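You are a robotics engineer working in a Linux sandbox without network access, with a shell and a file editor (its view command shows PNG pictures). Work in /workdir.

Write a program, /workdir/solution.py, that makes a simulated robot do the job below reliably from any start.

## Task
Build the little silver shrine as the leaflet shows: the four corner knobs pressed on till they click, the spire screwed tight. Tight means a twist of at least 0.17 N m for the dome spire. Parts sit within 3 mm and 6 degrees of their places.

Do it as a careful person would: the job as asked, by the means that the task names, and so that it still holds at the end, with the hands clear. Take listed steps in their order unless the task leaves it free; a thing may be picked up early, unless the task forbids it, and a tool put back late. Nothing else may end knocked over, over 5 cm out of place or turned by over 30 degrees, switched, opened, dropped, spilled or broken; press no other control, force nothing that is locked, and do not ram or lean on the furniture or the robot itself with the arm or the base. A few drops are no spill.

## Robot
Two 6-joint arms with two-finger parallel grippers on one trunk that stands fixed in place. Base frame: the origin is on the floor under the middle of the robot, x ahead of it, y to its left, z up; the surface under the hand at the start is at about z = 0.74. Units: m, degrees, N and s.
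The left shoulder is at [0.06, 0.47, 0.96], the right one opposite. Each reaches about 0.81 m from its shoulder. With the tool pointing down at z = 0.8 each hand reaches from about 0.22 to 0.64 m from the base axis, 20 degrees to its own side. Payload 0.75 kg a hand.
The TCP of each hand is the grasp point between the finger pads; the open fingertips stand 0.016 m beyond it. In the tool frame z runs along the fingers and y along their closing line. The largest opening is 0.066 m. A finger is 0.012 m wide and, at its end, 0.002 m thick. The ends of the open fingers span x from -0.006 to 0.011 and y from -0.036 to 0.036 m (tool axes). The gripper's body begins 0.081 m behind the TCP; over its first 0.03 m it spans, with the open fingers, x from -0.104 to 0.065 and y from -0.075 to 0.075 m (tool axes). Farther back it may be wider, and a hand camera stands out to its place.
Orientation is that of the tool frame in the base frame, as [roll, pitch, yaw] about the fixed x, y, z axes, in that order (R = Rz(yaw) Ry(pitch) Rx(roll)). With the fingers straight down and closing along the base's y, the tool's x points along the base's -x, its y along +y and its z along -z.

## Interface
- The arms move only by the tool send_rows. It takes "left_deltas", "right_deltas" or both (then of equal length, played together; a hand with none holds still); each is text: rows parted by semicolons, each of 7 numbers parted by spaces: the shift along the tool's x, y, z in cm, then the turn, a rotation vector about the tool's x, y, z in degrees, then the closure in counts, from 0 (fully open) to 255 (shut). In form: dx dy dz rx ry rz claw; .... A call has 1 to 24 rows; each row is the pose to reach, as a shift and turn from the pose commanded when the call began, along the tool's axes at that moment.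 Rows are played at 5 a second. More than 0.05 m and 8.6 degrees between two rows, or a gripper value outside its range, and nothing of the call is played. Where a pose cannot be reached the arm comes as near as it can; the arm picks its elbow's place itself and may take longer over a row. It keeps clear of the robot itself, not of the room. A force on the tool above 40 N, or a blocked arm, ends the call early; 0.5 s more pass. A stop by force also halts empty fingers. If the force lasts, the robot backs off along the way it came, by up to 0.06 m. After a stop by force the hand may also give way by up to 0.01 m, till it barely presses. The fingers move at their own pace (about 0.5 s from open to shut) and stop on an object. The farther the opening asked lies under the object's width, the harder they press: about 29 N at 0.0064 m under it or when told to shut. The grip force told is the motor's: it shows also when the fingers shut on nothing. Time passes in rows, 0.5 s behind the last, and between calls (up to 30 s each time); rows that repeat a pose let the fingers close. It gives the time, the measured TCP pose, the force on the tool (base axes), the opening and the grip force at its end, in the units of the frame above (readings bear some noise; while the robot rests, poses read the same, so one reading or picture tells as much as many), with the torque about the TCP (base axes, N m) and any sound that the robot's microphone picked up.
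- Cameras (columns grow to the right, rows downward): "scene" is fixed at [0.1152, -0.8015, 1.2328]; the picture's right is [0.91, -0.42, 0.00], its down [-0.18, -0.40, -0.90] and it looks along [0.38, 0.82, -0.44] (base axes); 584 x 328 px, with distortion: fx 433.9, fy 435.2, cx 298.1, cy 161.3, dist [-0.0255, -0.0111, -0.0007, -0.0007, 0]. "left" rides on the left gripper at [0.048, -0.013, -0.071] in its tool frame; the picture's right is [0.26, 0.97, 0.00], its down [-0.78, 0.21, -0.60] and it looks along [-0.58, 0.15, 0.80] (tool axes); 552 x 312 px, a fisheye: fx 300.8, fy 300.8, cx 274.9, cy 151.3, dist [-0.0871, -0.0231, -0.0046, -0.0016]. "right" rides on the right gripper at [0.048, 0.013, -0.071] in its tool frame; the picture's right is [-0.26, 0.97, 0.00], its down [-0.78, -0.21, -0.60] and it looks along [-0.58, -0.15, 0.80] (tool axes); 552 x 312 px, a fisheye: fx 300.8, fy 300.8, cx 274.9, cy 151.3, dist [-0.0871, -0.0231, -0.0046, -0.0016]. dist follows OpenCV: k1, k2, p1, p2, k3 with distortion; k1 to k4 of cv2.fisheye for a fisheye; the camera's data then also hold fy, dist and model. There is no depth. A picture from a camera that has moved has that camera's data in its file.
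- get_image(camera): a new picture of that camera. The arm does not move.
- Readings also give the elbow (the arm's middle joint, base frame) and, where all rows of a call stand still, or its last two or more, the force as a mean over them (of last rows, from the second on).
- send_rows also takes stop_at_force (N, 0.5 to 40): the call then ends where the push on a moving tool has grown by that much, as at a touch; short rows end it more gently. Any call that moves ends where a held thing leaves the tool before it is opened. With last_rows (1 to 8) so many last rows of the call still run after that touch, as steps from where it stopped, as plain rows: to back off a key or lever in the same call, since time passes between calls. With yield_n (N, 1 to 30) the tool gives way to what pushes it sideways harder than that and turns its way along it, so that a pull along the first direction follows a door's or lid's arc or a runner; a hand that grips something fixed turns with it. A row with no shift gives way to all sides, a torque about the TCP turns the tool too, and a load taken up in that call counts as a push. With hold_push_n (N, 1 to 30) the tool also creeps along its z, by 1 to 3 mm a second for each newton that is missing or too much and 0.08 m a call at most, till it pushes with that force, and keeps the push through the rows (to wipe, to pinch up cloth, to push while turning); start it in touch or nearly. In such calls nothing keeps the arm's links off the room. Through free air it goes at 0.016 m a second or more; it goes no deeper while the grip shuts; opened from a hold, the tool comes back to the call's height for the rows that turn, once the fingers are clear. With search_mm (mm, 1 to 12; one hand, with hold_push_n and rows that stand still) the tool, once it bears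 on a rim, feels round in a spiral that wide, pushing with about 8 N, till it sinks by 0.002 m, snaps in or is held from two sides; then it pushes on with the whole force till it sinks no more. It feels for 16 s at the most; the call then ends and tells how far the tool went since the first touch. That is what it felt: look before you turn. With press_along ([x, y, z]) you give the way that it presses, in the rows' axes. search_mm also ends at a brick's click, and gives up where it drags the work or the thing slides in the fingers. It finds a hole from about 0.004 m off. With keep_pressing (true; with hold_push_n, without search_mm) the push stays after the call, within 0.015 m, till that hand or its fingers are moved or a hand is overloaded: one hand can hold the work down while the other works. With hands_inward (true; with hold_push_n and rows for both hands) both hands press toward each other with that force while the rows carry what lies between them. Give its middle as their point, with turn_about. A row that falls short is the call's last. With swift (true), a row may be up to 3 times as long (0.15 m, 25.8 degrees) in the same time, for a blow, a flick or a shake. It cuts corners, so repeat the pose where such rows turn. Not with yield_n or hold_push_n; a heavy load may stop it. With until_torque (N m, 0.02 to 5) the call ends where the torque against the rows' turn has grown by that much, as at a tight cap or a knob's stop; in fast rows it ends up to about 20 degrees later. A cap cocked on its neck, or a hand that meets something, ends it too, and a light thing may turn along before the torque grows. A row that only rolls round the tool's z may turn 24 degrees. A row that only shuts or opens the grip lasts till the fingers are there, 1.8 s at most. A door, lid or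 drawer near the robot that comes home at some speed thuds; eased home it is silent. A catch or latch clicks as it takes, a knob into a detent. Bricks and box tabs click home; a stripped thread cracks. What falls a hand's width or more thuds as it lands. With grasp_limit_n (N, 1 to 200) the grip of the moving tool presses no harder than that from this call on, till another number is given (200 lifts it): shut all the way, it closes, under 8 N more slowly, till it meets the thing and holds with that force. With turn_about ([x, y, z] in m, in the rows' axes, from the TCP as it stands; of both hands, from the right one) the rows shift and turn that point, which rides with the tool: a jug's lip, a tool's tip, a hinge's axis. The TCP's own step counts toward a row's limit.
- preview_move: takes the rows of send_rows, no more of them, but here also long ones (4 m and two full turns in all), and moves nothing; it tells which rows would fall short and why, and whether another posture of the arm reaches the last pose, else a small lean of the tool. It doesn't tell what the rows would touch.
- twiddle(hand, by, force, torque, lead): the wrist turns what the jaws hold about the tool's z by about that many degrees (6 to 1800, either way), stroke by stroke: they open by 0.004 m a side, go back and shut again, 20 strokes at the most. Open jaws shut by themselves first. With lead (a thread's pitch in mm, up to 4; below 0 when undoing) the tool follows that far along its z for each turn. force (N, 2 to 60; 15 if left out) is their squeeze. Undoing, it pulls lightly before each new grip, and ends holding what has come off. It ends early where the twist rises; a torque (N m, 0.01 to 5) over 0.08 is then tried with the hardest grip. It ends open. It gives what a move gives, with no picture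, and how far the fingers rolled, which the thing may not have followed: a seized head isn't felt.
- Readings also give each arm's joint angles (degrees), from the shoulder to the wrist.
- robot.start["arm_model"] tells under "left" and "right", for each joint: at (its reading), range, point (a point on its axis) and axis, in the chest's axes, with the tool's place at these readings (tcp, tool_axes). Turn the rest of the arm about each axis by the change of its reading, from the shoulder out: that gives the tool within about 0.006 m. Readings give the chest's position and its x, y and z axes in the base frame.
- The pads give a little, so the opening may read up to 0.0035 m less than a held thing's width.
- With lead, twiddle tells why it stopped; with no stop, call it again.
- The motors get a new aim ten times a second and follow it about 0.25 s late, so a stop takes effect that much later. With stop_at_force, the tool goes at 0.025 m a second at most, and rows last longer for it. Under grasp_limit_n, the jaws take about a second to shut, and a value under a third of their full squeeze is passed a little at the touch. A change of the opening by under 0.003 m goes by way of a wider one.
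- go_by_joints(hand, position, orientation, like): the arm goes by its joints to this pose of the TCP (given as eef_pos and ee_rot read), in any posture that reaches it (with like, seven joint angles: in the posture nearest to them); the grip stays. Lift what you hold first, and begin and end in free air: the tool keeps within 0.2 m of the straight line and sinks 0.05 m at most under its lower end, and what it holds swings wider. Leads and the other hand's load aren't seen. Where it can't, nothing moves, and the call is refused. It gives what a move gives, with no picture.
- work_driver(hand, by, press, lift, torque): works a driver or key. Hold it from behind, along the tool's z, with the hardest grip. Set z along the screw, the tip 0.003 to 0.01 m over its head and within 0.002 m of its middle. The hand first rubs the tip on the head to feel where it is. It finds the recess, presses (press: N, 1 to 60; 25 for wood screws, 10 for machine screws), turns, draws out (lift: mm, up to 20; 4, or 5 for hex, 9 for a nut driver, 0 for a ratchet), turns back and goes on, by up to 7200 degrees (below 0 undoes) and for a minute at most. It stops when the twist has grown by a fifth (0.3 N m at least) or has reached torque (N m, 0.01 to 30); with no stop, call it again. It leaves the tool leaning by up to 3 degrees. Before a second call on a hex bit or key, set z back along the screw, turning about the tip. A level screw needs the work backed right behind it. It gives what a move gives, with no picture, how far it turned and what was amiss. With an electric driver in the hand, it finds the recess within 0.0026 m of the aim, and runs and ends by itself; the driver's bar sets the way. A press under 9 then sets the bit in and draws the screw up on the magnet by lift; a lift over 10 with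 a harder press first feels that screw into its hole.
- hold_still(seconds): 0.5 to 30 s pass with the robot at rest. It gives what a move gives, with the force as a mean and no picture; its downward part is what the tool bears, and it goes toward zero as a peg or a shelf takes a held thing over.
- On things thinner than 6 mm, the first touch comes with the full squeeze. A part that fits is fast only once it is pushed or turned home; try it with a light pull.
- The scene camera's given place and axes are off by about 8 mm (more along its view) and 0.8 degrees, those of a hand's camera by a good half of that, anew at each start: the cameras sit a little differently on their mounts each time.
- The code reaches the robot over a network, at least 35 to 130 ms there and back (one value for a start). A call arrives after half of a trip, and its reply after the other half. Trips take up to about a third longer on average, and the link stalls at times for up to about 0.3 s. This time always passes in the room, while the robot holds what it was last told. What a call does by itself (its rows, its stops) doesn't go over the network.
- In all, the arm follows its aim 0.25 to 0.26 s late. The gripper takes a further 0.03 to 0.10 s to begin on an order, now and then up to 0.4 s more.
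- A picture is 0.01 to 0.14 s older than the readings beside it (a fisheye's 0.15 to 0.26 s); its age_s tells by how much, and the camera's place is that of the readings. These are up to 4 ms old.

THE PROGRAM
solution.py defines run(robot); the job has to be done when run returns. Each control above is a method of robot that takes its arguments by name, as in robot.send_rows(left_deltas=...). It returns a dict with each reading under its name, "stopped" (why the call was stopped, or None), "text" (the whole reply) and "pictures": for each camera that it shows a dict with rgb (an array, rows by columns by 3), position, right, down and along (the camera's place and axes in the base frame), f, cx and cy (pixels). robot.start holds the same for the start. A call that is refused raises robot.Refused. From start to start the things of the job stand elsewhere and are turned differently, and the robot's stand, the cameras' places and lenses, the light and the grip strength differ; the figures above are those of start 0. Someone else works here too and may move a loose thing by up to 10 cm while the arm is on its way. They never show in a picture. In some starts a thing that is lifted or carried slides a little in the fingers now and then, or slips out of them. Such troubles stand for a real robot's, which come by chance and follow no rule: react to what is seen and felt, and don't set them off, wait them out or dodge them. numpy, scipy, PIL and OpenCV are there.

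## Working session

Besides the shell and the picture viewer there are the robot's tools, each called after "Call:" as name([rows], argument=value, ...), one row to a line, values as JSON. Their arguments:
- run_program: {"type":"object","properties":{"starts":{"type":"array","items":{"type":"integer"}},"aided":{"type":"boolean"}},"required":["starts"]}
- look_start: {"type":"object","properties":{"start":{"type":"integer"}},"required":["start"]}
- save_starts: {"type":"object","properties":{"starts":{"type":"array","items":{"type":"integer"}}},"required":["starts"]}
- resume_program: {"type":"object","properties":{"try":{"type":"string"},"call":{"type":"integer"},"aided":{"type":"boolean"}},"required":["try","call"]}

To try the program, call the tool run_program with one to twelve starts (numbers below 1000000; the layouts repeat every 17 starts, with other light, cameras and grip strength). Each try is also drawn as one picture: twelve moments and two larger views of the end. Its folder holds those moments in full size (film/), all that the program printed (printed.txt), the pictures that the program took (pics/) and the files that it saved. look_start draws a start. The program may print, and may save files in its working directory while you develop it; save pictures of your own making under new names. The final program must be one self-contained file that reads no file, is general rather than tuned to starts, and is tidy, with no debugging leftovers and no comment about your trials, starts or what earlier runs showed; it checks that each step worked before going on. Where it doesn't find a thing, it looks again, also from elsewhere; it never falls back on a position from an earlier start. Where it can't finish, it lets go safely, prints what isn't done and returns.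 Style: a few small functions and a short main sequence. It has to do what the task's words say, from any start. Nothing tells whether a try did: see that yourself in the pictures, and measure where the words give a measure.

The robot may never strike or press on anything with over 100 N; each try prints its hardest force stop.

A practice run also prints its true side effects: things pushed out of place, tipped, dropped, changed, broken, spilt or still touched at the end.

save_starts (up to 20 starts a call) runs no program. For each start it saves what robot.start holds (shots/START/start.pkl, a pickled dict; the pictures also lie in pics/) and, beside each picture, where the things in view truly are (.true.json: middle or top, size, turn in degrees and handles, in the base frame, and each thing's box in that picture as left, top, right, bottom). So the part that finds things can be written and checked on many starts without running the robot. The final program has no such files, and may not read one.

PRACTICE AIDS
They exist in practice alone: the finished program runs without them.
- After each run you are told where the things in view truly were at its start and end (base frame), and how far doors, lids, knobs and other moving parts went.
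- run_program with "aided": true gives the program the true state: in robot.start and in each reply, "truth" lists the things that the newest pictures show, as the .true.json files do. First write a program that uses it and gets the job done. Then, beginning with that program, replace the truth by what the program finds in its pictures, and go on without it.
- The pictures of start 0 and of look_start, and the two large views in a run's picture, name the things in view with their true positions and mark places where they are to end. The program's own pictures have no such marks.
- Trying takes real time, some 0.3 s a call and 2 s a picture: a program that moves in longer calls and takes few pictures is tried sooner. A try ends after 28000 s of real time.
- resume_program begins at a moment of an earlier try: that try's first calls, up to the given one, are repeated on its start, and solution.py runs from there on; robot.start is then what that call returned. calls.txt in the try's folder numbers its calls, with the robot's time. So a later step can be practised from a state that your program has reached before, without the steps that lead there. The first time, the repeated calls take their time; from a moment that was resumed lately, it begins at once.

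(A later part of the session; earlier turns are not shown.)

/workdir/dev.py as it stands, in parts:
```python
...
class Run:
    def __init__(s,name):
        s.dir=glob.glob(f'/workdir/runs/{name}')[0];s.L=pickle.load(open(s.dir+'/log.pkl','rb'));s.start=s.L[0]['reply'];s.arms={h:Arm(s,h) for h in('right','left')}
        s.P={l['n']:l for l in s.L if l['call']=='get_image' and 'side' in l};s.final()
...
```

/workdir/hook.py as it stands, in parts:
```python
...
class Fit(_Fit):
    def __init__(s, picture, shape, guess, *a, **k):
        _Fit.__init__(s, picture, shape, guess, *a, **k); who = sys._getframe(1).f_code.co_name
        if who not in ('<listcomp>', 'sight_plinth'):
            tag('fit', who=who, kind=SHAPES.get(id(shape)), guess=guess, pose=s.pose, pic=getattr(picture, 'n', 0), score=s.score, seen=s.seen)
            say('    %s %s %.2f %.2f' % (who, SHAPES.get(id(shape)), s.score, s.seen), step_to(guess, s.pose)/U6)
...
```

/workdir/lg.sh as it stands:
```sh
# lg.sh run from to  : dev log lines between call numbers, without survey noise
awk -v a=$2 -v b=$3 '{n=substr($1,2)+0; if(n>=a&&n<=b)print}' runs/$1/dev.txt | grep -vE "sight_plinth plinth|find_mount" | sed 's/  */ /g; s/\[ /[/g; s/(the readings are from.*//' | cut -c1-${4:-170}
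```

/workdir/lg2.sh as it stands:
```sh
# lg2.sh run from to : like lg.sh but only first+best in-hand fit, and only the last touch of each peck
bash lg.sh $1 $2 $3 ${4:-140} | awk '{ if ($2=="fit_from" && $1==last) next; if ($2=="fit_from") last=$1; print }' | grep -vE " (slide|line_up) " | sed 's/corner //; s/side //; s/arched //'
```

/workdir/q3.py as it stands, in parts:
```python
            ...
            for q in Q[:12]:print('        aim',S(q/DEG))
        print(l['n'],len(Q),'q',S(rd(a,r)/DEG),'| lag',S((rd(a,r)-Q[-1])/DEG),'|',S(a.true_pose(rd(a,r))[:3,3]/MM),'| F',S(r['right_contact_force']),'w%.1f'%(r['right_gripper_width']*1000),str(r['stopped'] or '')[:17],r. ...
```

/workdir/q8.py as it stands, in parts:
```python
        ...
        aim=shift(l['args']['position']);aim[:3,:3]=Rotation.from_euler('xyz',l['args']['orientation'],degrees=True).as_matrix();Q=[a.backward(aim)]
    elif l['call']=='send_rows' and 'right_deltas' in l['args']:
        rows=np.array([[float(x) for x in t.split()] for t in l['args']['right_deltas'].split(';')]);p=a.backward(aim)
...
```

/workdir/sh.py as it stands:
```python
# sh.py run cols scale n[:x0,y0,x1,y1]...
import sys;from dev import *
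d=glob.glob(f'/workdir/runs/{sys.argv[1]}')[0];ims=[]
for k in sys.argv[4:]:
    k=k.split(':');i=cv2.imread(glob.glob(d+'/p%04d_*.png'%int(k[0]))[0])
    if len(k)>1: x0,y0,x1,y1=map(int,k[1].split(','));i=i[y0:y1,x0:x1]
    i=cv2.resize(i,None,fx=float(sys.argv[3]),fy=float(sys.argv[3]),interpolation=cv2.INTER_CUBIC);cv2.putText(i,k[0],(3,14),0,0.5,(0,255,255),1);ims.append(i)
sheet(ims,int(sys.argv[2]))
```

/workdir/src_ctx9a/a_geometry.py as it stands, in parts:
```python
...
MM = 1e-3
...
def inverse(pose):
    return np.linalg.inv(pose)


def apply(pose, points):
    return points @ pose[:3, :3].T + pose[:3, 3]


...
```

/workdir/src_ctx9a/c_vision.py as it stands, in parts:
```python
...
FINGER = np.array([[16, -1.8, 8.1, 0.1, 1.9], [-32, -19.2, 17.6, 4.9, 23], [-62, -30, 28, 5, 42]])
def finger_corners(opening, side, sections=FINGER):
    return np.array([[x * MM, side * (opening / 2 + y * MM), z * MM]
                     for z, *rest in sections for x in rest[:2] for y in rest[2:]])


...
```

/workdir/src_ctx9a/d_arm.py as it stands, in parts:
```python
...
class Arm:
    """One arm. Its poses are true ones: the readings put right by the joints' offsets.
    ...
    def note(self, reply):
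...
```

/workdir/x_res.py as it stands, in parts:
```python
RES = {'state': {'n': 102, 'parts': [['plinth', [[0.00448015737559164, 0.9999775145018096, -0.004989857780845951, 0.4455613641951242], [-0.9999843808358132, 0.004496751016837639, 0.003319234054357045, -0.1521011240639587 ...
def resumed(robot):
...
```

```bash
cd /workdir; sed -i "s/if who not in ('<listcomp>', 'sight_plinth'):/if who not in ('<listcomp>', 'sight_plinth', 'edges_shown'):/" hook.py; sed -i 's/sight_plinth plinth|find_mount/sight_plinth plinth|find_mount|edges_shown/' lg.sh; ls runs | tail -12; bash lg2.sh 016_start2 330 560 | cut -c1-130 | head -150
```

```text
014_start2
015_start2
016_start12
016_start14
016_start15
016_start16
016_start2
016_start3
016_start4
016_start5
016_start6
016_start7
[333] dip [-1.48 -1.67 8.42] [-1.16 2.33 -0.27] [-0.8 -1. -1.3]
[335] feel_down [-0.24 -1.17 2.4 ] [-1.05 2.03 -0.43] [1.5 2.8 3.7]
[336] feel_down [0.1 -0.69 1.99] [-0.87 1.94 -0.35] [2.4 1.7 3.8]
[337] lean [-1.24 -0.45 0.29] [-0.78 2.24 -0.51] [-3.5 -3. 6. ]
[337] sink True
[341] see_base roof 0.80 0.62 [-1. -0.36 -0.08 -0.14 -0.07 -0.65]
[341] see_built roof 0.80 0.62 [0.01 0. -0.01 -0.01 -0.01 0.01]
[341] seated [0.444, -0.15, 0.912] TRUE [0.444, -0.15, 0.911] y-91.0 t0 TRUE [0.436, -0.15, 0.771] y-90.0 t0
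[341] == knob right onto roof from [498. -273. 752.] to [482. -104. 882.] cost 8.2 skew 0 lean 16/16 t=593 cpu 4
[343] fit_from knob 1.00 1.00 [-2.4 -1.19 -0.33 -0.31 -0.1 0.03]
[343] loose [0.495, -0.274, 0.765] TRUE [0.496, -0.271, 0.765] y-27.0 t0
[350] shut 14.6 [-0.8 -0.27 0.27 -0.21 1. 0.37] [3.3 1.7 -0.1]
[352] lifted [0.25 -0.19 26.15 -0.24 0.9 0.56]
[353] fit_from knob 0.90 0.52 [-0.96 0.06 -0.42 -0.13 -0.56 -0.08]
[353] held at [1.54 0.03 9.71] open 14.6
[356] fit_from knob 0.27 0.55 [-1.59 -0.55 -1. 0.07 -0.46 0.06]
[356] held at [1.54 0.03 9.71] open 14.6
[356] see_base roof 0.64 0.35 [3.02 -0.8 1.01 0.19 -0.12 -1.44]
[358] fit_from knob 0.44 0.55 [-1.25 -1.2 -1.15 0.14 -0.54 0.12]
[358] held at [0.38 -1.14 8.59] open 14.6
[358] see_base roof 0.34 0.27 [1.09 -0.3 0.59 0.01 0. -0.59]
[358] start [-2.18 0.13 19.69] [-0.3 0.41 0.32] [4.5 2.7 0.3]
[363] dip [-0.29 0.11 7.95] [-1.28 2.09 0.01] [-4.8 -3.4 1.5]
[364] feel_down [1.06 1.12 7.64] [-0.95 1.67 -0.14] [4.7 2.8 6.9]
[366] dip [0.57 -0.26 7.85] [-0.67 0.96 0.12] [-7. -6.4 1.7]
[367] feel_down [0.95 0.33 7.65] [-0.4 1.03 0.08] [-8.9 -5.6 3.7]
[372] dip [-2.59 -0.5 7.88] [-0.57 1.13 0.28] [-1.3 -1.3 1.9]
[373] feel_down [-1.61 1.01 7.87] [-0.23 0.92 0.18] [3.1 2.4 7.9]
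[378] dip [0.87 2.02 7.64] [-0.65 1.39 -0.37] [-8.6 -7.9 1.8]
[379] feel_down [0.57 3.07 7.74] [-0.52 1.42 -0.34] [-2.1 -1.2 6. ]
[386] dip [-1.24 -2.54 7.79] [-0.64 1.61 -0.2 ] [-2.3 -1.5 2.4]
[387] feel_down [-1.01 -1.53 7.59] [-0.33 1.54 -0.27] [-1.6 -0.4 6.2]
[390] dip [-1.21 1.6 7.66] [-0.24 0.7 -0.18] [-1.7 -1.1 5.1]
[391] feel_down [-0.43 2.81 7.76] [0.1 0.5 -0.28] [0.3 0.6 6.4]
[397] dip [0.29 -0.98 7.57] [-0.44 1.16 0.11] [-6.6 -5.8 2.4]
[398] feel_down [0.61 -0.1 7.57] [-0.22 1.14 0.04] [-5.6 -3.9 7.5]
[398] sink False
[400] fit_from knob 0.27 0.56 [-0.2 0.08 -0.06 -0.01 -0.06 -0.01]
[400] held at [0.38 -1.14 8.59] open 14.6
[400] see_base roof 0.55 0.35 [0.42 0.17 0.11 0.4 -0.03 -0.26]
[402] fit_from knob 0.40 0.57 [-0.03 -0.19 -0.22 0.04 -0. 0.04]
[402] held at [0.35 -1.33 8.36] open 14.6
[402] see_base roof 0.43 0.25 [0.46 -0.12 0.16 0.09 0.04 -0.54]
[402] start [-0.9 1.44 20.97] [-0.06 0.01 0.71] [2.4 1.4 -1.3]
[408] dip [0.26 0.39 7.54] [-0.63 0.8 0.63] [2.1 1.4 3.2]
[410] feel_down [0.79 0.61 0.73] [-0.51 0.62 0.51] [2.4 2.4 2.9]
[411] lean [0.01 0.71 -1.26] [-0.49 0.83 0.47] [3. 2.5 8.2]
[411] sink True
[412] lean [-0.38 0.86 -2.25] [-0.34 1.08 0.36] [5.2 4.5 13.1]
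[413] lean [-0.9 1.28 -2.15] [-0.3 1.16 0.39] [3.1 2.4 18.5]
[414] lean [-3.7 -0.39 -2.42] [-0.83 1.81 0.17] [-2.6 -2.3 20.9]
[416] fit_from knob 0.28 0.57 [0.08 0. 0.03 -0. 0.02 0. ]
[416] held at [0.35 -1.33 8.36] open 14.5
[416] see_base roof 0.45 0.35 [0.27 -0.63 0.44 0.27 0.03 0.43]
[418] fit_from knob 0.34 0.57 [0.06 -0. -0.03 0.02 -0. 0.01]
[418] held at [0.41 -1.32 8.33] open 14.5
[418] see_base roof 0.35 0.26 [0.11 -0.13 0.27 -0.07 0.08 -0.23]
[418] start [-1.67 -1.15 18.22] [-0.14 0.04 0.37] [-6.1 -5.1 -3.5]
[423] dip [-0.71 0.13 7.39] [-0.61 1.21 0.41] [1.5 1.3 2.7]
[425] feel_down [-0.88 0.8 1.28] [-0.64 1.35 0.24] [2.7 1.5 4. ]
[426] lean [-3.05 -0.87 -2.59] [-1.13 2.09 0.25] [-7.3 -5. 3.1]
[426] sink True
[427] lean [-3.52 -0.96 -2.78] [-1.11 2.3 0.21] [1.2 0.5 12.3]
[428] lean [-4.5 -1.28 -2.97] [-1.18 2.57 0.17] [-2.5 -0.9 16.1]
[429] lean [-4.74 -1.94 -3.27] [-1.36 2.68 0.16] [7.1 5.9 23.5]
[430] !! in set_in Trouble('the knob would not go in')
[430] LET GO
[433] fit_from knob 0.95 0.50 [1.77 1.09 0.26 -0. 2.38 -0.11]
[433] held at [1.77 -0.24 8.48] open 14.1
[480] STOCK t=817 cpu 13 16 board [307. -468. 622. 166.5] easel [-0.05 673.43]
[480] right [-0.36 0.62 -0.36 -0.16 0.81 1.97] [0.32 -0.08 3.56] [0.01 -0.48 -0.55 0.11 -0.53 -0.06]
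[480] left [-0.34 0.42 -0.26 1.21 -0.05 1.77] [-0.32 0.09 3.96] [-1.82 -0.68 2.81 -0.18 -0.5 0.04]
[480] plinth [0.441, -0.152, 0.775] tilt 0 yaw -93 built
[480] roof [0.45, -0.152, 0.914] tilt 0 yaw 87 built
[480] pillar [0.484, -0.201, 0.838] tilt 0 yaw 102 built
[480] pillar [0.415, -0.103, 0.838] tilt 0 yaw -78 built
[480] pillar [0.489, -0.107, 0.838] tilt 0 yaw -138 built
[480] pillar [0.41, -0.197, 0.838] tilt 0 yaw 12 built
[480] panel [0.49, -0.154, 0.824] tilt 0 yaw 87 built
[480] lotus seat [0.446, -0.152, 0.79] tilt 0 yaw -108 built
[480] railing [0.447, -0.202, 0.803] tilt 0 yaw -3 built
[480] railing [0.452, -0.102, 0.804] tilt 0 yaw -3 built
[480] dome [0.328, 0.181, 0.769] tilt 35 yaw 0 
[480] spire [0.439, 0.222, 0.751] tilt 98 yaw -80 
[480] knob [0.334, -0.2, 0.766] tilt 0 yaw 0 
[480] knob [0.376, -0.252, 0.766] tilt 0 yaw 0 
[480] knob [0.328, -0.441, 0.766] tilt 0 yaw 0 
[480] knob [0.639, -0.305, 0.754] tilt 0 yaw 0 
[480] == knob right onto roof from [328. -441. 752.] to [489. -107. 885.] cost 7.3 skew 0 lean 8/8 t=817 cpu 4
[484] fit_from knob 0.88 1.00 [-0.83 -0.92 -0.42 -0.09 -0.04 -0.03]
[484] loose [0.327, -0.442, 0.765] TRUE [0.328, -0.44, 0.765] y-98.0 t0
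[492] shut 14.4 [-0.65 0.08 0.55 -0.04 3.21 0.4 ] [2.5 0.7 0.3]
[494] lifted [-2.17 -0.09 25.39 -0.06 3.41 0.49]
[495] fit_from knob 0.95 0.53 [-0.55 -0.21 -0.13 -0.19 -1.11 -0.05]
[495] held at [0.71 -0.24 13.62] open 14.4
[498] fit_from knob 0.05 0.53 [1.15 -0.02 0.76 -0. -0.19 0. ]
[498] held at [0.71 -0.24 13.62] open 14.4
[498] see_base roof 0.31 0.46 [2.93 -1.37 -1.08 0.23 -0.27 -0.42]
[500] fit_from knob 0.06 0.54 [-2.15 0.12 -0.88 -0.02 -0.6 -0.01]
[500] held at [0.71 -0.24 13.62] open 14.4
[500] see_base roof 0.29 0.38 [0.58 -0.22 -0.43 0.06 0.01 -0.16]
[500] !! in see_base Trouble('the roof is not where it was')
[500] LET GO
[504] fit_from knob 0.91 0.53 [-0.14 -0.07 -0.14 -0.13 -0.64 -0.04]
[504] held at [0.68 -0.34 13.5 ] open 14.3
[551] STOCK t=960 cpu 12 16 board [307. -471. 622. 166.5] easel [-0.03 677.05]
[551] right [-0.36 0.62 -0.36 -0.16 0.81 1.97] [0.32 -0.08 3.56] [0.01 -0.48 -0.55 0.11 -0.53 -0.06]
[551] left [-0.34 0.42 -0.26 1.21 -0.05 1.77] [-0.32 0.09 3.96] [-1.82 -0.68 2.81 -0.18 -0.5 0.04]
[551] plinth [0.444, -0.153, 0.774] tilt 0 yaw -93 built
[551] roof [0.453, -0.154, 0.913] tilt 0 yaw 87 built
[551] pillar [0.487, -0.203, 0.837] tilt 0 yaw 102 built
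[551] pillar [0.419, -0.104, 0.837] tilt 0 yaw -78 built
[551] pillar [0.493, -0.109, 0.837] tilt 0 yaw -138 built
[551] pillar [0.413, -0.198, 0.836] tilt 0 yaw 12 built
[551] panel [0.493, -0.156, 0.823] tilt 0 yaw 87 built
[551] lotus seat [0.449, -0.153, 0.789] tilt 0 yaw -108 built
[551] railing [0.45, -0.203, 0.802] tilt 0 yaw -3 built
[551] railing [0.456, -0.104, 0.802] tilt 0 yaw -3 built
[551] dome [0.326, 0.181, 0.769] tilt 35 yaw 0 
[551] spire [0.439, 0.222, 0.751] tilt 98 yaw -80 
[551] knob [0.325, -0.446, 0.766] tilt 0 yaw 0 
[551] knob [0.638, -0.306, 0.754] tilt 0 yaw 0 
[551] knob [0.376, -0.254, 0.766] tilt 0 yaw 0 
[551] knob [0.334, -0.202, 0.766] tilt 0 yaw 0 
[551] == knob right onto roof from [334. -202. 752.] to [492. -109. 884.] cost 7.3 skew 0 lean 8/8 t=960 cpu 4
[556] fit_from knob 0.90 1.00 [-1.05 3.57 0.43 0.07 0.04 0.02]
[556] loose [0.333, -0.199, 0.766] TRUE [0.334, -0.199, 0.765] y-122.0 t0
```

```bash
cd /workdir; export OMP_NUM_THREADS=1; python3 sh.py 016_start2 2 1.6 356 358 498 500; bash lg2.sh 016_start2 556 830 | cut -c1-120 | grep -vE "dip|held at" | head -130
```

```text
[556] fit_from knob 0.90 1.00 [-1.05 3.57 0.43 0.07 0.04 0.02]
[556] loose [0.333, -0.199, 0.766] TRUE [0.334, -0.199, 0.765] y-122.0 t0
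[563] shut 14.7 [0.21 0.06 1.81 -0.84 1.02 0.49] [-1. -1. -0.3]
[565] lifted [-0.24 -0.01 27.31 -0.73 0.83 0.7 ]
[566] fit_from knob 0.94 0.52 [-0.22 -0.16 -0.37 0.04 0.61 0.01]
[570] fit_from knob 0.23 0.52 [0.43 -0.51 0.38 0.02 -0.67 0.02]
[570] see_base roof 0.38 0.47 [-0.41 -0.4 -2.63 0.59 -0.06 2.19]
[572] fit_from knob 0.36 0.53 [-0.06 0.18 0.28 -0. -0.16 -0.02]
[572] see_base roof 0.57 0.29 [-0.53 0.76 -0.08 -0.03 -0.12 1.05]
[572] start [3.26 3.49 22.4 ] [16.27 -4.74 -0.61] [-1.4 -1.3 -1.2]
[579] feel_down [2.1 1.49 5.02] [15.8 -3.31 -0.69] [2.7 1.6 6.1]
[581] feel_down [2.31 1.34 1.04] [15.95 -3.16 -0.73] [2.8 1. 5.2]
[582] lean [2.59 0.5 0.13] [15.85 -3.13 -0.73] [-4.8 -2.9 7. ]
[582] sink True
[583] lean [1.88 -0.25 -0.98] [15.69 -2.95 -0.4 ] [-0.3 -0.3 10.7]
[584] lean [1.08 -0.7 -1.7 ] [15.54 -2.71 -0.35] [5.7 4. 17.7]
[585] lean [0.56 -1.62 -2.23] [15.25 -2.64 -0.35] [6.7 3.3 24.3]
[587] fit_from knob 0.32 0.53 [0.68 0.58 0.81 0.05 -0.02 -0. ]
[587] see_base roof 0.48 0.49 [0.14 -0.95 -1.06 0. -0.1 -0.03]
[589] fit_from knob 0.63 0.52 [0.36 0.01 -0.58 -0.02 -0.16 -0.02]
[589] see_base roof 0.63 0.31 [-0.99 0.23 0.6 -0.15 -0.06 0.18]
[589] start [2.96 -0.32 22.6 ] [0.22 -0.1 -0.18] [-0.5 -0.7 -1.5]
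[596] feel_down [-0.43 1.53 8.11] [0.12 1.64 0.5 ] [2.5 2.5 6. ]
[601] feel_down [2.99 1.05 5.76] [-0.01 1.1 0.08] [4.4 2.4 9.1]
[606] feel_down [-4.39 0.39 -0.57] [0.17 0.96 0.05] [1.9 2.7 4.3]
[607] # send_rows None ['heard: snap']
[607] lean [-6.05 0.85 -1.76] [0.06 1.37 0.2 ] [-0.2 0.6 7.6]
[607] sink True
[611] see_base roof 0.76 0.51 [-6.7 0.7 0.36 -0.03 0.07 0.01]
[611] see_built knob 0.88 0.70 [1.35 1.43 -0.41 -0.13 0.17 -0.01]
[611] seated [0.481, -0.106, 0.894] TRUE [0.482, -0.103, 0.895] y-58.0 t0 TRUE [0.436, -0.15, 0.771] y-90.0 t0
[611] == knob right onto roof from [325. -446. 752.] to [407. -106. 881.] cost 7.1 skew 0 lean 0/0 t=1073 cpu 4
[613] fit_from knob 0.91 1.00 [0.05 0.72 0.09 0. -0.12 0.06]
[613] loose [0.325, -0.445, 0.766] TRUE [0.325, -0.442, 0.765] y-96.0 t0
[620] shut 14.6 [-1.05 0.4 0.08 0.39 2.41 0.84] [2.5 0.9 -1.1]
[622] lifted [0.52 0.06 26.45 0.49 2.31 0.84]
[623] fit_from knob 0.92 0.53 [-0.81 -0.33 -0.28 0.09 -1.22 0.04]
[625] fit_from knob 0.95 0.52 [-0.33 0.03 -0.13 0.09 -0.86 0.01]
[625] see_base roof 0.63 0.47 [0.45 -0.27 -0.98 -0.1 0.1 0.25]
[627] fit_from knob 0.87 0.52 [0.03 0. -0.1 0.05 -0.63 0.01]
[627] see_base roof 0.54 0.43 [-0.07 -0.23 0.4 -0.03 -0.05 0.29]
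[627] start [-0.75 1.02 19.72] [-0.37 -0.16 -0.09] [-2. -3.4 -1.8]
[635] # send_rows None ['heard: snap']
[635] feel_down [-1.01 0.04 0.17] [-1.56 1.21 -0. ] [2.9 3.6 5.9]
[636] lean [-1.14 -0.03 -0.33] [-1.49 1.28 -0.1 ] [-4.1 -5.3 6.8]
[636] sink True
[640] see_base roof 0.56 0.58 [-0.52 0.94 0.32 0.09 0.11 0.53]
[640] see_built knob 0.55 1.00 [1.9 2.12 -0.39 -0.31 -0.02 -0.01]
[640] seated [0.406, -0.107, 0.894] TRUE [0.408, -0.103, 0.895] y-139.0 t0 TRUE [0.436, -0.15, 0.771] y-90.0 t0
[640] == knob right onto roof from [638. -306. 740.] to [482. -199. 880.] cost 10.7 skew 0 lean 8/8 t=1122 cpu 2
[642] fit_from knob 0.92 1.00 [-1.02 -2.03 -1.4 -0.04 -0.22 0.04]
[642] loose [0.637, -0.308, 0.752] TRUE [0.638, -0.304, 0.753] y18.0 t0
[649] shut 14.6 [-3.48 -0.73 -5.06 -0.15 1.51 0.07] [-2.2 -0.5 -0.1]
[651] heave [1.25 0.35 21.41 -0.22 0.79 0.26] [11.5 2.8 -1.1] open 14.6
[651] lifted [0.45 -0.42 20.92 -0.38 2.3 0.33]
[652] fit_from knob 0.94 0.54 [0.15 -0.2 -1.23 -0.23 0.09 0.08]
[655] fit_from knob 0.97 0.54 [-0.18 -0.02 0.21 -0.16 -0.59 0.06]
[655] see_base roof 0.81 0.38 [0.19 -0.24 0.56 -0.07 -0.12 -0.87]
[657] fit_from knob 0.97 0.53 [0.03 0.02 -0.06 -0.07 -0.06 0.03]
[657] see_base roof 0.75 0.41 [-0.46 0.22 0.49 -0.01 -0.01 -0.02]
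[657] start [-0.72 -2.48 20.19] [0.16 0.27 0.24] [-5.7 -4.2 -2.7]
[665] feel_down [-0.73 -0.92 -0.52] [-0.1 1.75 0.25] [2.5 2.3 4.3]
[666] # send_rows None ['heard: snap']
[666] lean [-1.11 -1.42 -1.01] [-0.1 1.95 0.27] [-1.8 0. 6.4]
[666] sink True
[668] # send_rows None ['heard: pop']
[670] see_base roof 0.75 0.51 [1.71 1.33 -0.22 -0.22 -0.18 0.46]
[670] see_built knob 0.86 0.66 [-0.69 -1.15 -0.86 0.08 -0.21 0.02]
[670] seated [0.483, -0.198, 0.895] TRUE [0.482, -0.198, 0.894] y105.0 t0 TRUE [0.436, -0.15, 0.771] y-90.0 t0
[670] == knob right onto roof from [376. -254. 752.] to [409. -199. 881.] cost 10.8 skew 0 lean 16/16 t=1171 cpu 2
[672] fit_from knob 0.94 1.00 [-1.25 1.74 -0.06 -0.05 -0.09 0.02]
[672] loose [0.375, -0.252, 0.765] TRUE [0.375, -0.251, 0.765] y16.0 t0
[680] shut 14.4 [-0.13 -0.17 1.42 0.33 1.4 0.86] [1.4 1.4 0.4]
[682] lifted [0.35 0.82 26.88 0.47 1.45 1.26]
[683] fit_from knob 0.86 0.62 [0.1 -0.24 -0.09 0.77 1.33 -0.46]
[685] fit_from knob 0.95 0.61 [-0.01 -0.28 0.24 0.72 0.37 -0.43]
[685] see_base roof 0.59 0.47 [2.16 1.65 0.49 -0.36 -0.29 -0.01]
[687] fit_from knob 0.94 0.61 [0. -0.11 -0.02 0.39 -0.04 -0.25]
[687] see_base roof 0.58 0.49 [-0.82 -0.01 -0.08 0.36 0.19 0.65]
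[687] start [0.74 1.57 21.3 ] [-0.63 -0.62 -0.38] [3.9 2.6 -0.2]
[692] feel_down [-1.01 1.64 2.47] [-1.3 1.45 -0.23] [0.9 2.5 3.9]
[693] feel_down [-1.07 1.8 1.36] [-1.37 1.38 -0.36] [2.1 1. 3.4]
[694] # send_rows None ['heard: snap']
[694] lean [-1.76 0.27 -0.43] [-1.45 1.73 -0.3 ] [1.2 -0.2 7.3]
[694] sink True
[698] see_base roof 0.62 0.56 [1.05 0.12 -1.42 0.22 -0.38 -0.44]
[698] see_built knob 0.90 1.00 [-1.54 0.13 0.01 -0.06 -0.08 0.04]
[698] seated [0.412, -0.198, 0.893] TRUE [0.408, -0.197, 0.895] y-45.0 t0 TRUE [0.436, -0.15, 0.771] y-90.0 t0
[698] == regrip knob
[700] see_base roof 0.63 0.35 [0.94 -0.83 -0.92 0.09 -0.44 -0.38]
[700] see_built knob 0.65 1.00 [-2.37 0.84 0.25 0.09 -0.34 -0.01]
[710] shut 14.2 [-1.85 -1.44 0.9 -1.18 1.7 0.56] [4.6 4.8 0.2]
[715] # send_rows None ['heard: pop']
[716] == regrip knob
[718] see_base roof 0.93 0.29 [-2.23 -2.52 1.4 0.37 0.79 0.03]
[718] see_built knob 0.64 1.00 [-0.76 0.22 -0.34 -0.17 -0.49 0.03]
[723] # send_rows None ['heard: snap']
[723] shut 14.4 [-0.05 -0.91 -1.2 0.29 0.89 0.2 ] [2. 0.8 0.6]
[726] == regrip knob
[728] see_base roof 0.74 0.41 [0.5 1.92 0.11 0.04 -0.25 -0.14]
[728] see_built knob 0.51 1.00 [-0.56 1.05 -0.38 0.14 -0.29 0.02]
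[734] shut 14.2 [-1.03 -1.03 0.15 -0.6 1.25 0.3 ] [5.3 4.2 2.2]
[740] == regrip knob
[742] see_base roof 0.93 0.28 [0.21 -0.61 -1.06 -0.05 0.29 -0. ]
[742] see_built knob 0.73 1.00 [-0.56 0.51 0.19 -0.17 0.07 -0.01]
[751] shut 14.6 [-1.42 -1.25 -1.56 -0.38 1.62 0. ] [5.8 5.3 0.6]
[756] # send_rows None ['heard: pop, pop']
[757] == regrip knob
[759] see_base roof 0.91 0.33 [-0.67 -0.4 1.87 -0.31 -0.98 -0.61]
[759] see_built knob 0.57 1.00 [-0.72 1.73 0.03 0.18 -0.1 -0.01]
[769] shut 13.8 [0.35 -0.06 -0.87 -0.13 1.12 -0.01] [3.8 4.9 -0.5]
[770] # send_rows None ['heard: snap']
[773] == regrip knob
[775] see_base roof 0.97 0.31 [-0.5 -0.99 -0.77 0.53 0.96 0.66]
[775] see_built knob 0.79 1.00 [-0.12 0.84 -0.6 -0.25 -0.52 0.05]
[785] # send_rows None ['heard: snap']
[785] shut 14.7 [-0.44 -0.75 -1.34 -0.01 1.43 0.08] [1.5 1.8 -0.3]
[788] == regrip knob
[790] see_base roof 0.69 0.41 [0.17 1.71 0.11 -0.07 -0.66 -0.53]
[790] see_built knob 0.53 1.00 [0.48 1.35 -0.25 0.22 -0.31 0.11]
[800] shut 14.2 [-0.81 -0.45 -1.68 -0.51 1.88 0.27] [3. 3.8 0.6]
[805] # send_rows None ['heard: pop, pop, pop']
[806] == regrip knob
[808] see_base roof 0.93 0.28 [1.44 -0.49 -1.24 -0.03 0.33 0.49]
[808] see_built knob 0.76 1.00 [-0.33 0.09 0.12 -0.45 -0.29 0.08]
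[814] shut 14.4 [-1.44 0.13 0.35 -0.39 1.63 -0.15] [3.4 3. 0.1]
[815] # send_rows None ['heard: snap']
[818] !! in click_knobs Trouble('a knob would not click')
[818] LET GO
[820] END t=1411
```

View /workdir/v/a.png

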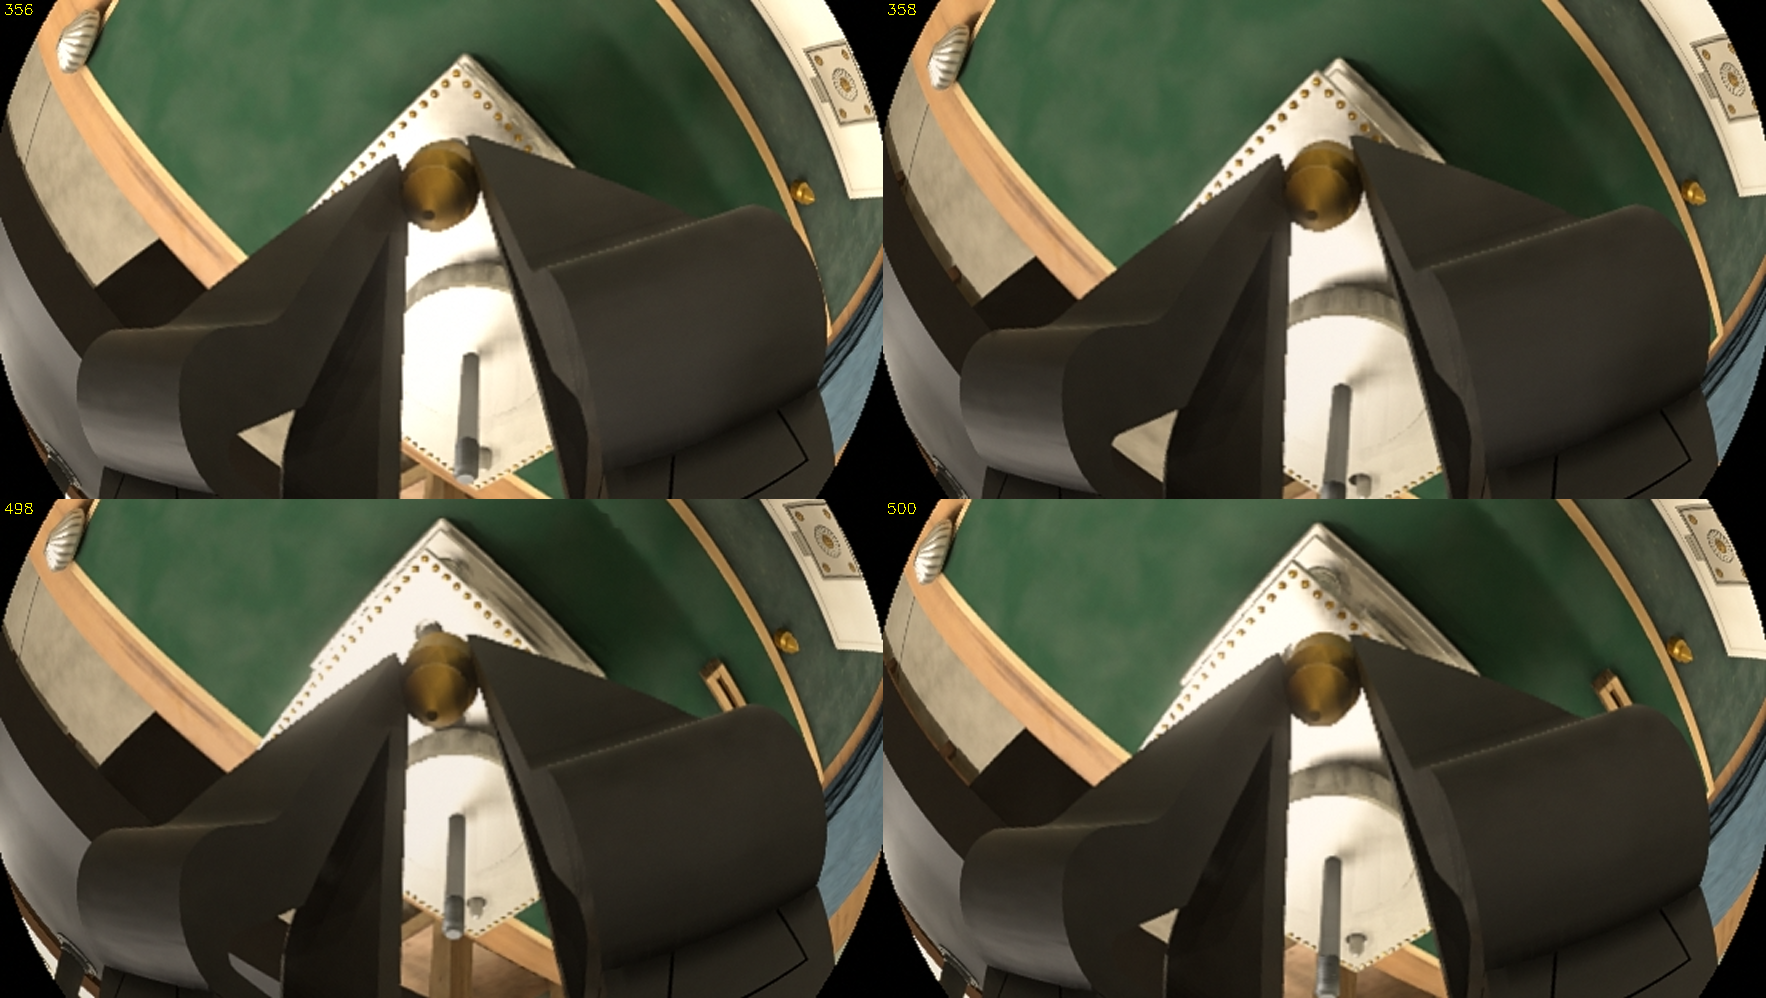

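```bash
cd /workdir; cat dev.py | head -70; cat > k12.py <<'E'
# at each opening of the fingers on a knob at roof height: tip height over the roof, force, sounds
import glob,pickle,sys
from dev import *
for d in sorted(glob.glob('runs/01[1-6]_start*')):
    try:L=pickle.load(open(d+'/log.pkl','rb'))
    except Exception: continue
    st=None;prev=None;arm=None
    for l in L:
        if l['call']=='tag' and 'state' in l: st=l['state']
        if l['call']=='start': start=l['reply']
        if l['call']=='send_rows' and 'right_deltas' in l['args'] and st:
            r=l['reply']
            if prev and 0.011<prev['right_gripper_width']<0.017 and r['right_gripper_width']>0.02 and r['right_eef_pos'][2]>0.86 and any(p[0]=='roof' and p[2] is not None for p in st['parts']):
                class R: pass
                R.start=start; a=Arm(R,'right'); a.shoulder,a.offsets,a.base_error=[np.array(x) for x in st['arms'][0][:3]]; a.note(prev)
                roof=[p[1] for p in st['parts'] if p[0]=='roof'][0]
                tips=[apply(inverse(roof)@a.tool,finger_corners(a.opening,s,FINGER[:1]))[:,2].min()/MM-4.6 for s in(-1,1)]
                print(d[5:],l['n'],'tips %.1f %.1f'%tuple(tips),'F',prev['right_contact_force'],r['right_contact_force'],'move',(np.subtract(r['right_eef_pos'],prev['right_eef_pos'])/MM).round(1),r.get('heard') or '')
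            prev=r
E
OMP_NUM_THREADS=1 python3 k12.py | sed 's/  */ /g' | tail -75
```

```text
from lib import *
import pickle,json,glob,time
np.set_printoptions(precision=2,suppress=True,linewidth=200)
def fake(side,start=0):
    class R: pass
    R.start=pickle.load(open(f'/workdir/shots/{start%17}/start.pkl','rb'));return Arm(R,side)
def overlay(pic,items,sc=3,pad=15,camera=None,full=False,text='',**kw):
    cam=pic.pose if camera is None else camera
    T=[Trace(pic,cam,s,p,**kw) for s,p in items];A=np.vstack([t.pixels for t in T]+[np.zeros((0,2))])
    if full or not len(A):x0,y0,x1,y1=0,0,552,312
    else:x0,y0=np.maximum(A.min(0)-pad,0).astype(int);x1,y1=(A.max(0)+pad).astype(int)
    im=cv2.resize(pic.rgb[y0:y1,x0:x1,::-1].astype(np.uint8),None,fx=sc,fy=sc,interpolation=cv2.INTER_CUBIC)
    for t in T:
        for u,o in zip(t.pixels,t.outline):cv2.circle(im,tuple(((u-[x0,y0]+.5)*sc*4-2).astype(int)),3,(255,0,255) if o else (255,128,0),-1,cv2.LINE_AA,2)
    if text:cv2.putText(im,text,(3,14),0,.5,(0,255,255),1)
    return im
def sheet(ims,cols,f='/workdir/v/a.png'):
    h=max(i.shape[0] for i in ims);w=max(i.shape[1] for i in ims);rows=(len(ims)+cols-1)//cols
    M=np.zeros((rows*h,cols*w,3),np.uint8)
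    for k,i in enumerate(ims): M[k//cols*h:k//cols*h+i.shape[0],k%cols*w:k%cols*w+i.shape[1]]=i
    cv2.imwrite(f,M)
def truth(start):
    th={}
    for c in ['scene','left','right']:
        for t in json.load(open(f'/workdir/shots/{start%17}/pics/000_{c}.true.json'))['things']: th[(t['name'],tuple(t['centre']))]=t
    return [th[k] for k in sorted(th)]
def oldpic(arm,p):
    arm.q=arm.backward(np.block([[p['tcp'][1],p['tcp'][0][:,None]],[0,0,0,1]]));arm.opening=p['w'];return Picture(p,arm)
def vec(T):return np.r_[T[:3,3]/MM,turn_of(T)/DEG]
class Run:
    def __init__(s,name):
        s.dir=glob.glob(f'/workdir/runs/{name}')[0];s.L=pickle.load(open(s.dir+'/log.pkl','rb'));s.start=s.L[0]['reply'];s.arms={h:Arm(s,h) for h in('right','left')}
        s.P={l['n']:l for l in s.L if l['call']=='get_image' and 'side' in l};s.final()
    def final(s):
        for l in s.P.values():a=s.arms[l['side']];a.offsets,a.base_error,a.mount=l['offsets'],l['base'],l['mount']
    def pic(s,n):
        l=s.P[n];a=s.arms[l['side']];a.q,a.opening=l['q'],l['opening'];d=dict(l['reply']['pictures'][l['side']]);d['rgb']=cv2.imread(s.dir+'/p%04d_%s.png'%(n,l['side']))[...,::-1];p=Picture(d,a);p.n=n;return p
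    def tagged(s):
        out=[];t=None
        for l in s.L:
            if l['call']=='tag':t=l;out.append((l,[]))
            elif l['call']=='get_image' and out:out[-1][1].append(l['n'])
        return out
KINDS={'plinth':PLINTH,'seat':SEAT,'panel':PANEL,'railing':RAILING,'pillar':PILLAR,'roof':ROOF,'knob':KNOB,'dome':DOME,'spire':SPIRE}
def true_bench(N,upto=None):
    class R: pass
    R.start=pickle.load(open(f'/workdir/shots/{N%17}/start.pkl','rb'));b=Bench(R)
    for t in truth(N):
        k=KINDS[t['name'].split()[-1]];P=shift(t['centre'])@turn(t['yaw']*DEG*Z)@turn(t['tilt']*DEG*Y)@shift(-t['size'][2]/2*Z)
        if k is PLINTH:P=P@shift([0,.009,0])
        b.parts.append(Part(k,P,np.eye(4) if k is PLINTH else None))
    c=np.mean([p.at[:2] for p in b.loose(PILLAR)],0)+[.055,.17];b.board=np.array([c-[.16,.32],c+[.16,.32]]);b.easel=np.array([0,max(c[0]+.185,max(p.at[0] for p in b.parts)+.03)])
    b.holders=[Part(p.kind.holder,p.pose) for p in b.parts if p.kind.holder]
    for k in LEAFLET[:LEAFLET.index(upto)] if upto else ():
        for p,pl in zip(b.loose(k),k.places):p.place=pl;p.pose=b.plinth.pose@pl
    return b
def why(b,arm,tool,opening,points,rise,level=0):
    g,h=b.gaps(tool,opening,points,level)
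    return 'tilt %.0f room %.0f %.0f %.0f gap %.1f(easel %.0f robot %.0f) h %.1f cost %.1f'%(np.arccos(-tool[2,2].clip(-1,1))/DEG,arm.room(tool)/DEG,arm.room(raised(tool,rise))/DEG,arm.room(backed(tool,.025))/DEG,g.min()/MM,g[-2*(len(FINGER_CORNERS)*2+len(HAND_CORNERS)):-(len(FINGER_CORNERS)*2+len(HAND_CORNERS))].min()/MM,g[-(len(FINGER_CORNERS)*2+len(HAND_CORNERS)):].min()/MM,h/MM,pose_cost(b,arm,tool,opening,points,rise,level))

_h=open('/workdir/hook.py').read();exec(_h[_h.index('def restore'):_h.index('_run = run')])
def bench_at(st,N=0):
    class R: pass
    R.start=pickle.load(open(f'/workdir/shots/{N%17}/start.pkl','rb'));b=Bench(R);restore(b,st);return b
011_start9 776 tips 0.5 0.9 F [-14.0, -10.2, 2.6] [-11.3, -8.9, 5.5] move [-0.1 0.1 1.1] pop
011_start9 786 tips 3.4 3.0 F [-7.4, -6.7, 3.2] [-0.5, -0.9, 5.0] move [-0.3 -0.3 -1.6] 
011_start9 799 tips 3.9 3.8 F [-4.8, -6.0, 3.4] [-3.5, -4.4, 2.6] move [-0.1 -0.2 -2.7] 
011_start9 857 tips 1.0 0.9 F [-11.8, -10.2, 3.1] [-12.6, -10.3, 3.3] move [-0.1 0.2 0. ] pop
011_start9 870 tips 3.3 3.6 F [-13.6, -9.2, 4.6] [-7.6, -6.3, 4.0] move [-0.3 -0.2 -2.5] 
011_start9 883 tips 1.3 1.1 F [-8.3, -6.6, 4.7] [-6.8, -8.1, 5.9] move [ 2.5 -2. 0.9] pop, pop, pop
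011_start9 896 tips 1.1 1.1 F [-5.9, -6.6, 2.1] [-5.7, -5.6, 3.1] move [-0.1 0.3 0. ] 
011_start9 956 tips 1.3 0.9 F [-13.4, -11.2, 2.6] [-12.5, -10.3, 3.2] move [-1.2 1.3 1.2] 
011_start9 971 tips 0.7 1.1 F [-15.8, -11.1, 4.7] [6.5, 4.9, 11.4] move [0.5 0.3 0.5] 
011_start9 983 tips 3.4 3.2 F [-1.2, -0.8, 8.3] [-0.5, -0.5, 6.3] move [ 0.3 0.5 -1.9] 
011_start9 995 tips 5.6 5.5 F [-6.7, -7.2, 2.8] [-0.1, 0.4, 3.4] move [ 0.4 -0.1 -1.6] 
011_start9 1052 tips 1.3 1.1 F [-11.9, -11.0, 2.2] [-13.3, -10.8, 2.4] move [-1.3 1.3 0.4] pop
011_start9 1065 tips 4.7 5.0 F [-13.6, -10.0, 2.4] [1.8, 1.6, 3.9] move [ 0.3 0. -2.6] 
011_start9 1078 tips 1.4 1.1 F [-5.0, -4.7, 4.6] [-3.6, -5.2, 6.2] move [ 2.4 -2.4 0.8] pop, pop
011_start9 1092 tips 1.0 1.0 F [-9.4, -8.2, 2.7] [-0.3, -1.0, 7.3] move [ 0.3 0.1 -0.1] 
011_start9 1148 tips 1.3 1.0 F [-12.5, -11.3, 2.3] [-6.0, -4.9, -1.0] move [-1.3 1.4 1. ] pop
011_start9 1164 tips 0.9 1.2 F [-10.6, -7.8, 3.5] [-4.7, -4.4, 7.1] move [0.2 0.2 0.3] 
011_start9 1178 tips 5.3 5.2 F [-7.4, -6.1, 3.3] [-3.5, -3.4, 1.3] move [-0.1 -0.1 -2.6] 
011_start9 1195 tips 1.5 1.6 F [-7.8, -9.1, 3.9] [-0.6, 1.6, 8.4] move [-0.1 1.9 0.5] pop, pop
011_start9 1253 tips 1.2 1.0 F [-12.4, -11.9, 1.8] [7.9, 10.3, 11.9] move [-1.1 2.9 0.4] 
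011_start9 1266 tips 0.7 1.1 F [-14.3, -10.4, 2.8] [2.4, 1.6, 10.7] move [0.4 0.1 0.7] pop
011_start9 1277 tips 3.4 3.2 F [-5.3, -5.1, 3.7] [-6.7, -7.6, 1.5] move [-0.5 -0.3 -1.8] 
011_start9 1289 tips 2.1 2.2 F [-7.7, -7.7, 4.3] [-3.5, -3.7, 4.8] move [-0.8 0.6 -0.5] pop
016_start12 355 tips 1.3 1.2 F [-8.0, -6.5, 3.4] [2.0, 2.3, 9.0] move [ 0.5 0. -1.6] 
016_start12 436 tips 1.1 0.8 F [-2.1, -3.1, 5.1] [-0.3, -0.9, 6.0] move [ 0.1 0.3 -0.3] 
016_start12 571 tips 1.1 0.8 F [-4.1, -3.2, 4.2] [3.8, 1.6, 9.4] move [ 1.7 -0.6 0.1] 
016_start12 587 tips 8.5 7.8 F [-4.3, -6.0, 5.2] [-3.4, -4.6, 1.4] move [-0.3 -0.3 -3.9] 
016_start12 616 tips 1.0 1.2 F [-2.0, -2.4, 5.5] [1.2, 0.2, 8.8] move [ 0.1 0.3 -0.8] 
016_start12 646 tips 13.1 13.0 F [-1.5, -2.3, 7.1] [-0.6, -2.2, 2.9] move [ 0.3 0.1 -1.9] 
016_start14 350 tips 2.5 2.1 F [-9.9, -7.7, 3.3] [-5.3, -4.1, -1.6] move [-0.3 -0.2 0.3] pop
016_start14 380 tips -0.1 0.5 F [2.2, 1.4, 9.1] [-3.3, -1.1, -0.8] move [-0.1 0. 0.2] 
016_start14 449 tips 2.4 2.1 F [-9.6, -6.4, 2.6] [-1.4, -0.8, 0.5] move [0.2 0. 0.1] 
016_start14 541 tips 3.9 4.0 F [-9.2, -7.5, 3.4] [-1.3, -0.9, -1.2] move [ 0.3 -0.2 0.1] 
016_start14 556 tips 1.4 1.4 F [-10.3, -5.8, 5.6] [-2.0, -1.0, -0.5] move [0. 0.1 0.1] 
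016_start14 565 tips 5.7 5.7 F [-9.3, -6.7, 2.1] [5.1, 4.9, 1.9] move [-0.5 0.4 -0.3] 
016_start15 449 tips 2.7 2.6 F [-3.5, -3.3, 4.8] [2.5, 1.7, 4.5] move [-0.3 0. -2.8] 
016_start15 477 tips 0.6 0.8 F [-7.9, -5.2, 2.2] [-4.7, -2.7, 2.3] move [ 0.2 -0.1 -0.8] 
016_start15 504 tips 5.5 4.8 F [-5.5, -6.0, 2.2] [-4.7, -4.6, 0.6] move [-0.4 -0.2 -2.2] 
016_start15 529 tips 1.7 1.7 F [-5.6, -4.1, 2.7] [-2.0, -1.6, 4.6] move [-0.3 0. -0.9] 
016_start16 480 tips 3.4 3.7 F [-7.1, -6.4, 1.9] [1.2, 1.6, 2.7] move [ 0.3 0.1 -1.4] 
016_start16 514 tips 3.9 3.5 F [-6.7, -8.0, 3.2] [-1.0, -1.7, 2.0] move [-0.6 0.6 -3.4] 
016_start16 544 tips 7.4 7.6 F [-6.8, -5.3, 3.4] [-1.0, -0.9, 1.9] move [ 0.7 0.5 -1. ] 
016_start16 574 tips 12.0 11.7 F [-4.8, -4.8, 2.4] [-1.2, -1.6, 1.8] move [ 0.3 0.3 -0.7] 
016_start2 609 tips -0.2 -0.5 F [-5.3, -2.6, 2.3] [1.9, 1.5, 2.1] move [-0.4 -0.4 -0.8] 
016_start2 638 tips 6.5 6.0 F [-0.9, -1.2, 4.3] [-0.8, -0.2, 1.5] move [ 0. 0.2 -0.6] 
016_start2 668 tips 2.1 2.5 F [-1.7, 0.8, 2.8] [-3.9, -1.1, 4.1] move [-0.7 1.3 -0.1] pop
016_start2 696 tips 7.0 7.8 F [-0.6, -0.4, 2.6] [-1.3, 0.1, 1.0] move [-0.1 0.1 -0.1] 
016_start2 715 tips 0.6 1.0 F [1.1, 1.3, 5.8] [-0.1, -0.3, 2.7] move [-0.7 0.7 0.2] pop
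016_start2 725 tips 4.4 4.7 F [2.3, 2.7, 8.3] [-3.1, -1.3, 1.4] move [-0.3 -0.3 -4. ] 
016_start2 739 tips 3.2 3.5 F [-0.7, -0.4, 5.7] [-1.1, -0.5, 1.3] move [-0.4 0.1 -1.2] 
016_start2 756 tips 0.1 0.4 F [-8.2, -5.6, 3.3] [2.8, 4.9, 10.4] move [-2.3 3. 0.6] pop, pop
016_start2 772 tips 5.4 5.5 F [3.2, 5.1, 10.4] [2.4, 2.5, 4.0] move [-0.6 -0.4 -1.2] 
016_start2 787 tips 3.8 4.0 F [-3.1, -1.4, 4.0] [3.6, 3.0, 2.8] move [-0.8 -1.1 -2.6] 
016_start2 805 tips 0.1 0.4 F [2.2, 1.9, 6.3] [-1.1, 1.7, 7.1] move [-1.7 2.2 1. ] pop, pop, pop
016_start2 817 tips 4.3 4.6 F [1.2, 0.7, 6.1] [3.5, 4.0, 3.5] move [-0.6 -0.6 -2.6] 
016_start3 429 tips 1.2 0.9 F [-6.0, -6.4, 3.4] [0.9, -0.5, 0.2] move [-0.1 0.2 0.2] 
016_start3 464 tips 1.4 0.9 F [-7.0, -7.9, 1.3] [2.1, 1.2, 0.4] move [ 0.8 -0.3 0. ] 
016_start3 510 tips 0.6 1.1 F [-8.6, -5.4, 2.1] [0.8, -0.9, 3.0] move [0.1 0.4 0.4] 
016_start3 542 tips 2.6 2.9 F [-4.0, -4.7, 4.3] [1.0, 0.5, 0.8] move [ 0.1 0. -0.1] 
016_start3 559 tips 0.3 0.5 F [-7.0, -6.8, 3.5] [-3.9, -3.0, -1.5] move [ 0. -0.2 0.1] 
016_start3 572 tips 5.9 6.0 F [-5.6, -6.6, 3.8] [2.4, 2.2, 1.1] move [-0.1 -0.3 0. ] 
016_start3 590 tips 0.1 0.3 F [-4.2, -2.5, 5.2] [2.3, 0.9, 0.8] move [-0.1 0.1 0.2] 
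016_start3 605 tips 5.6 5.8 F [-6.0, -4.2, 4.4] [-1.0, -0.1, -1.6] move [-0.1 0. 0. ] 
016_start3 771 tips 0.7 0.7 F [-5.1, -4.3, 5.2] [2.8, 2.5, 1.1] move [ 0.1 -0.1 0.1] 
016_start3 784 tips 1.2 0.9 F [3.2, 2.8, 10.7] [-0.5, -0.6, 0.7] move [ 0. -0.6 0.9] pop
016_start3 797 tips 5.5 5.6 F [-4.0, -2.7, 2.3] [2.6, 2.1, 0.6] move [ 0. 0. -0.1] 
016_start3 813 tips 7.3 7.5 F [-0.1, 0.3, 9.2] [-0.6, -0.7, -0.1] move [0. 0. 0.1] 
016_start3 829 tips 1.6 1.4 F [0.4, 2.3, 8.4] [5.0, 4.0, 1.0] move [-0.2 0.3 -0.2] 
016_start3 844 tips 4.5 4.3 F [-0.2, 0.0, 7.0] [-0.8, -2.0, -1.5] move [ 0.5 -0.5 0. ] 
016_start5 376 tips 1.2 1.2 F [0.3, 0.8, 8.9] [0.8, 0.0, 7.8] move [ 0.8 -1.3 -1.1] 
016_start5 411 tips 5.9 6.1 F [-0.1, 2.6, 9.5] [0.2, 0.5, 2.1] move [ 0.1 0.3 -0.7] 
016_start5 619 tips 0.7 0.4 F [1.2, 1.1, 11.0] [-0.2, -0.1, 5.2] move [-0.3 -0.5 -0.9] 
016_start7 363 tips 3.1 2.9 F [1.7, 0.8, 8.2] [-2.4, -2.3, 2.3] move [-0.9 -0.5 -2.3] 
016_start7 391 tips 1.7 1.9 F [1.6, 0.3, 8.9] [1.4, 1.9, 4.5] move [ 0.2 0. -0.9] 
016_start7 422 tips 6.0 5.3 F [-0.3, 0.5, 5.3] [1.3, 0.2, 2.2] move [-0.1 -0.1 -0.3] 
```

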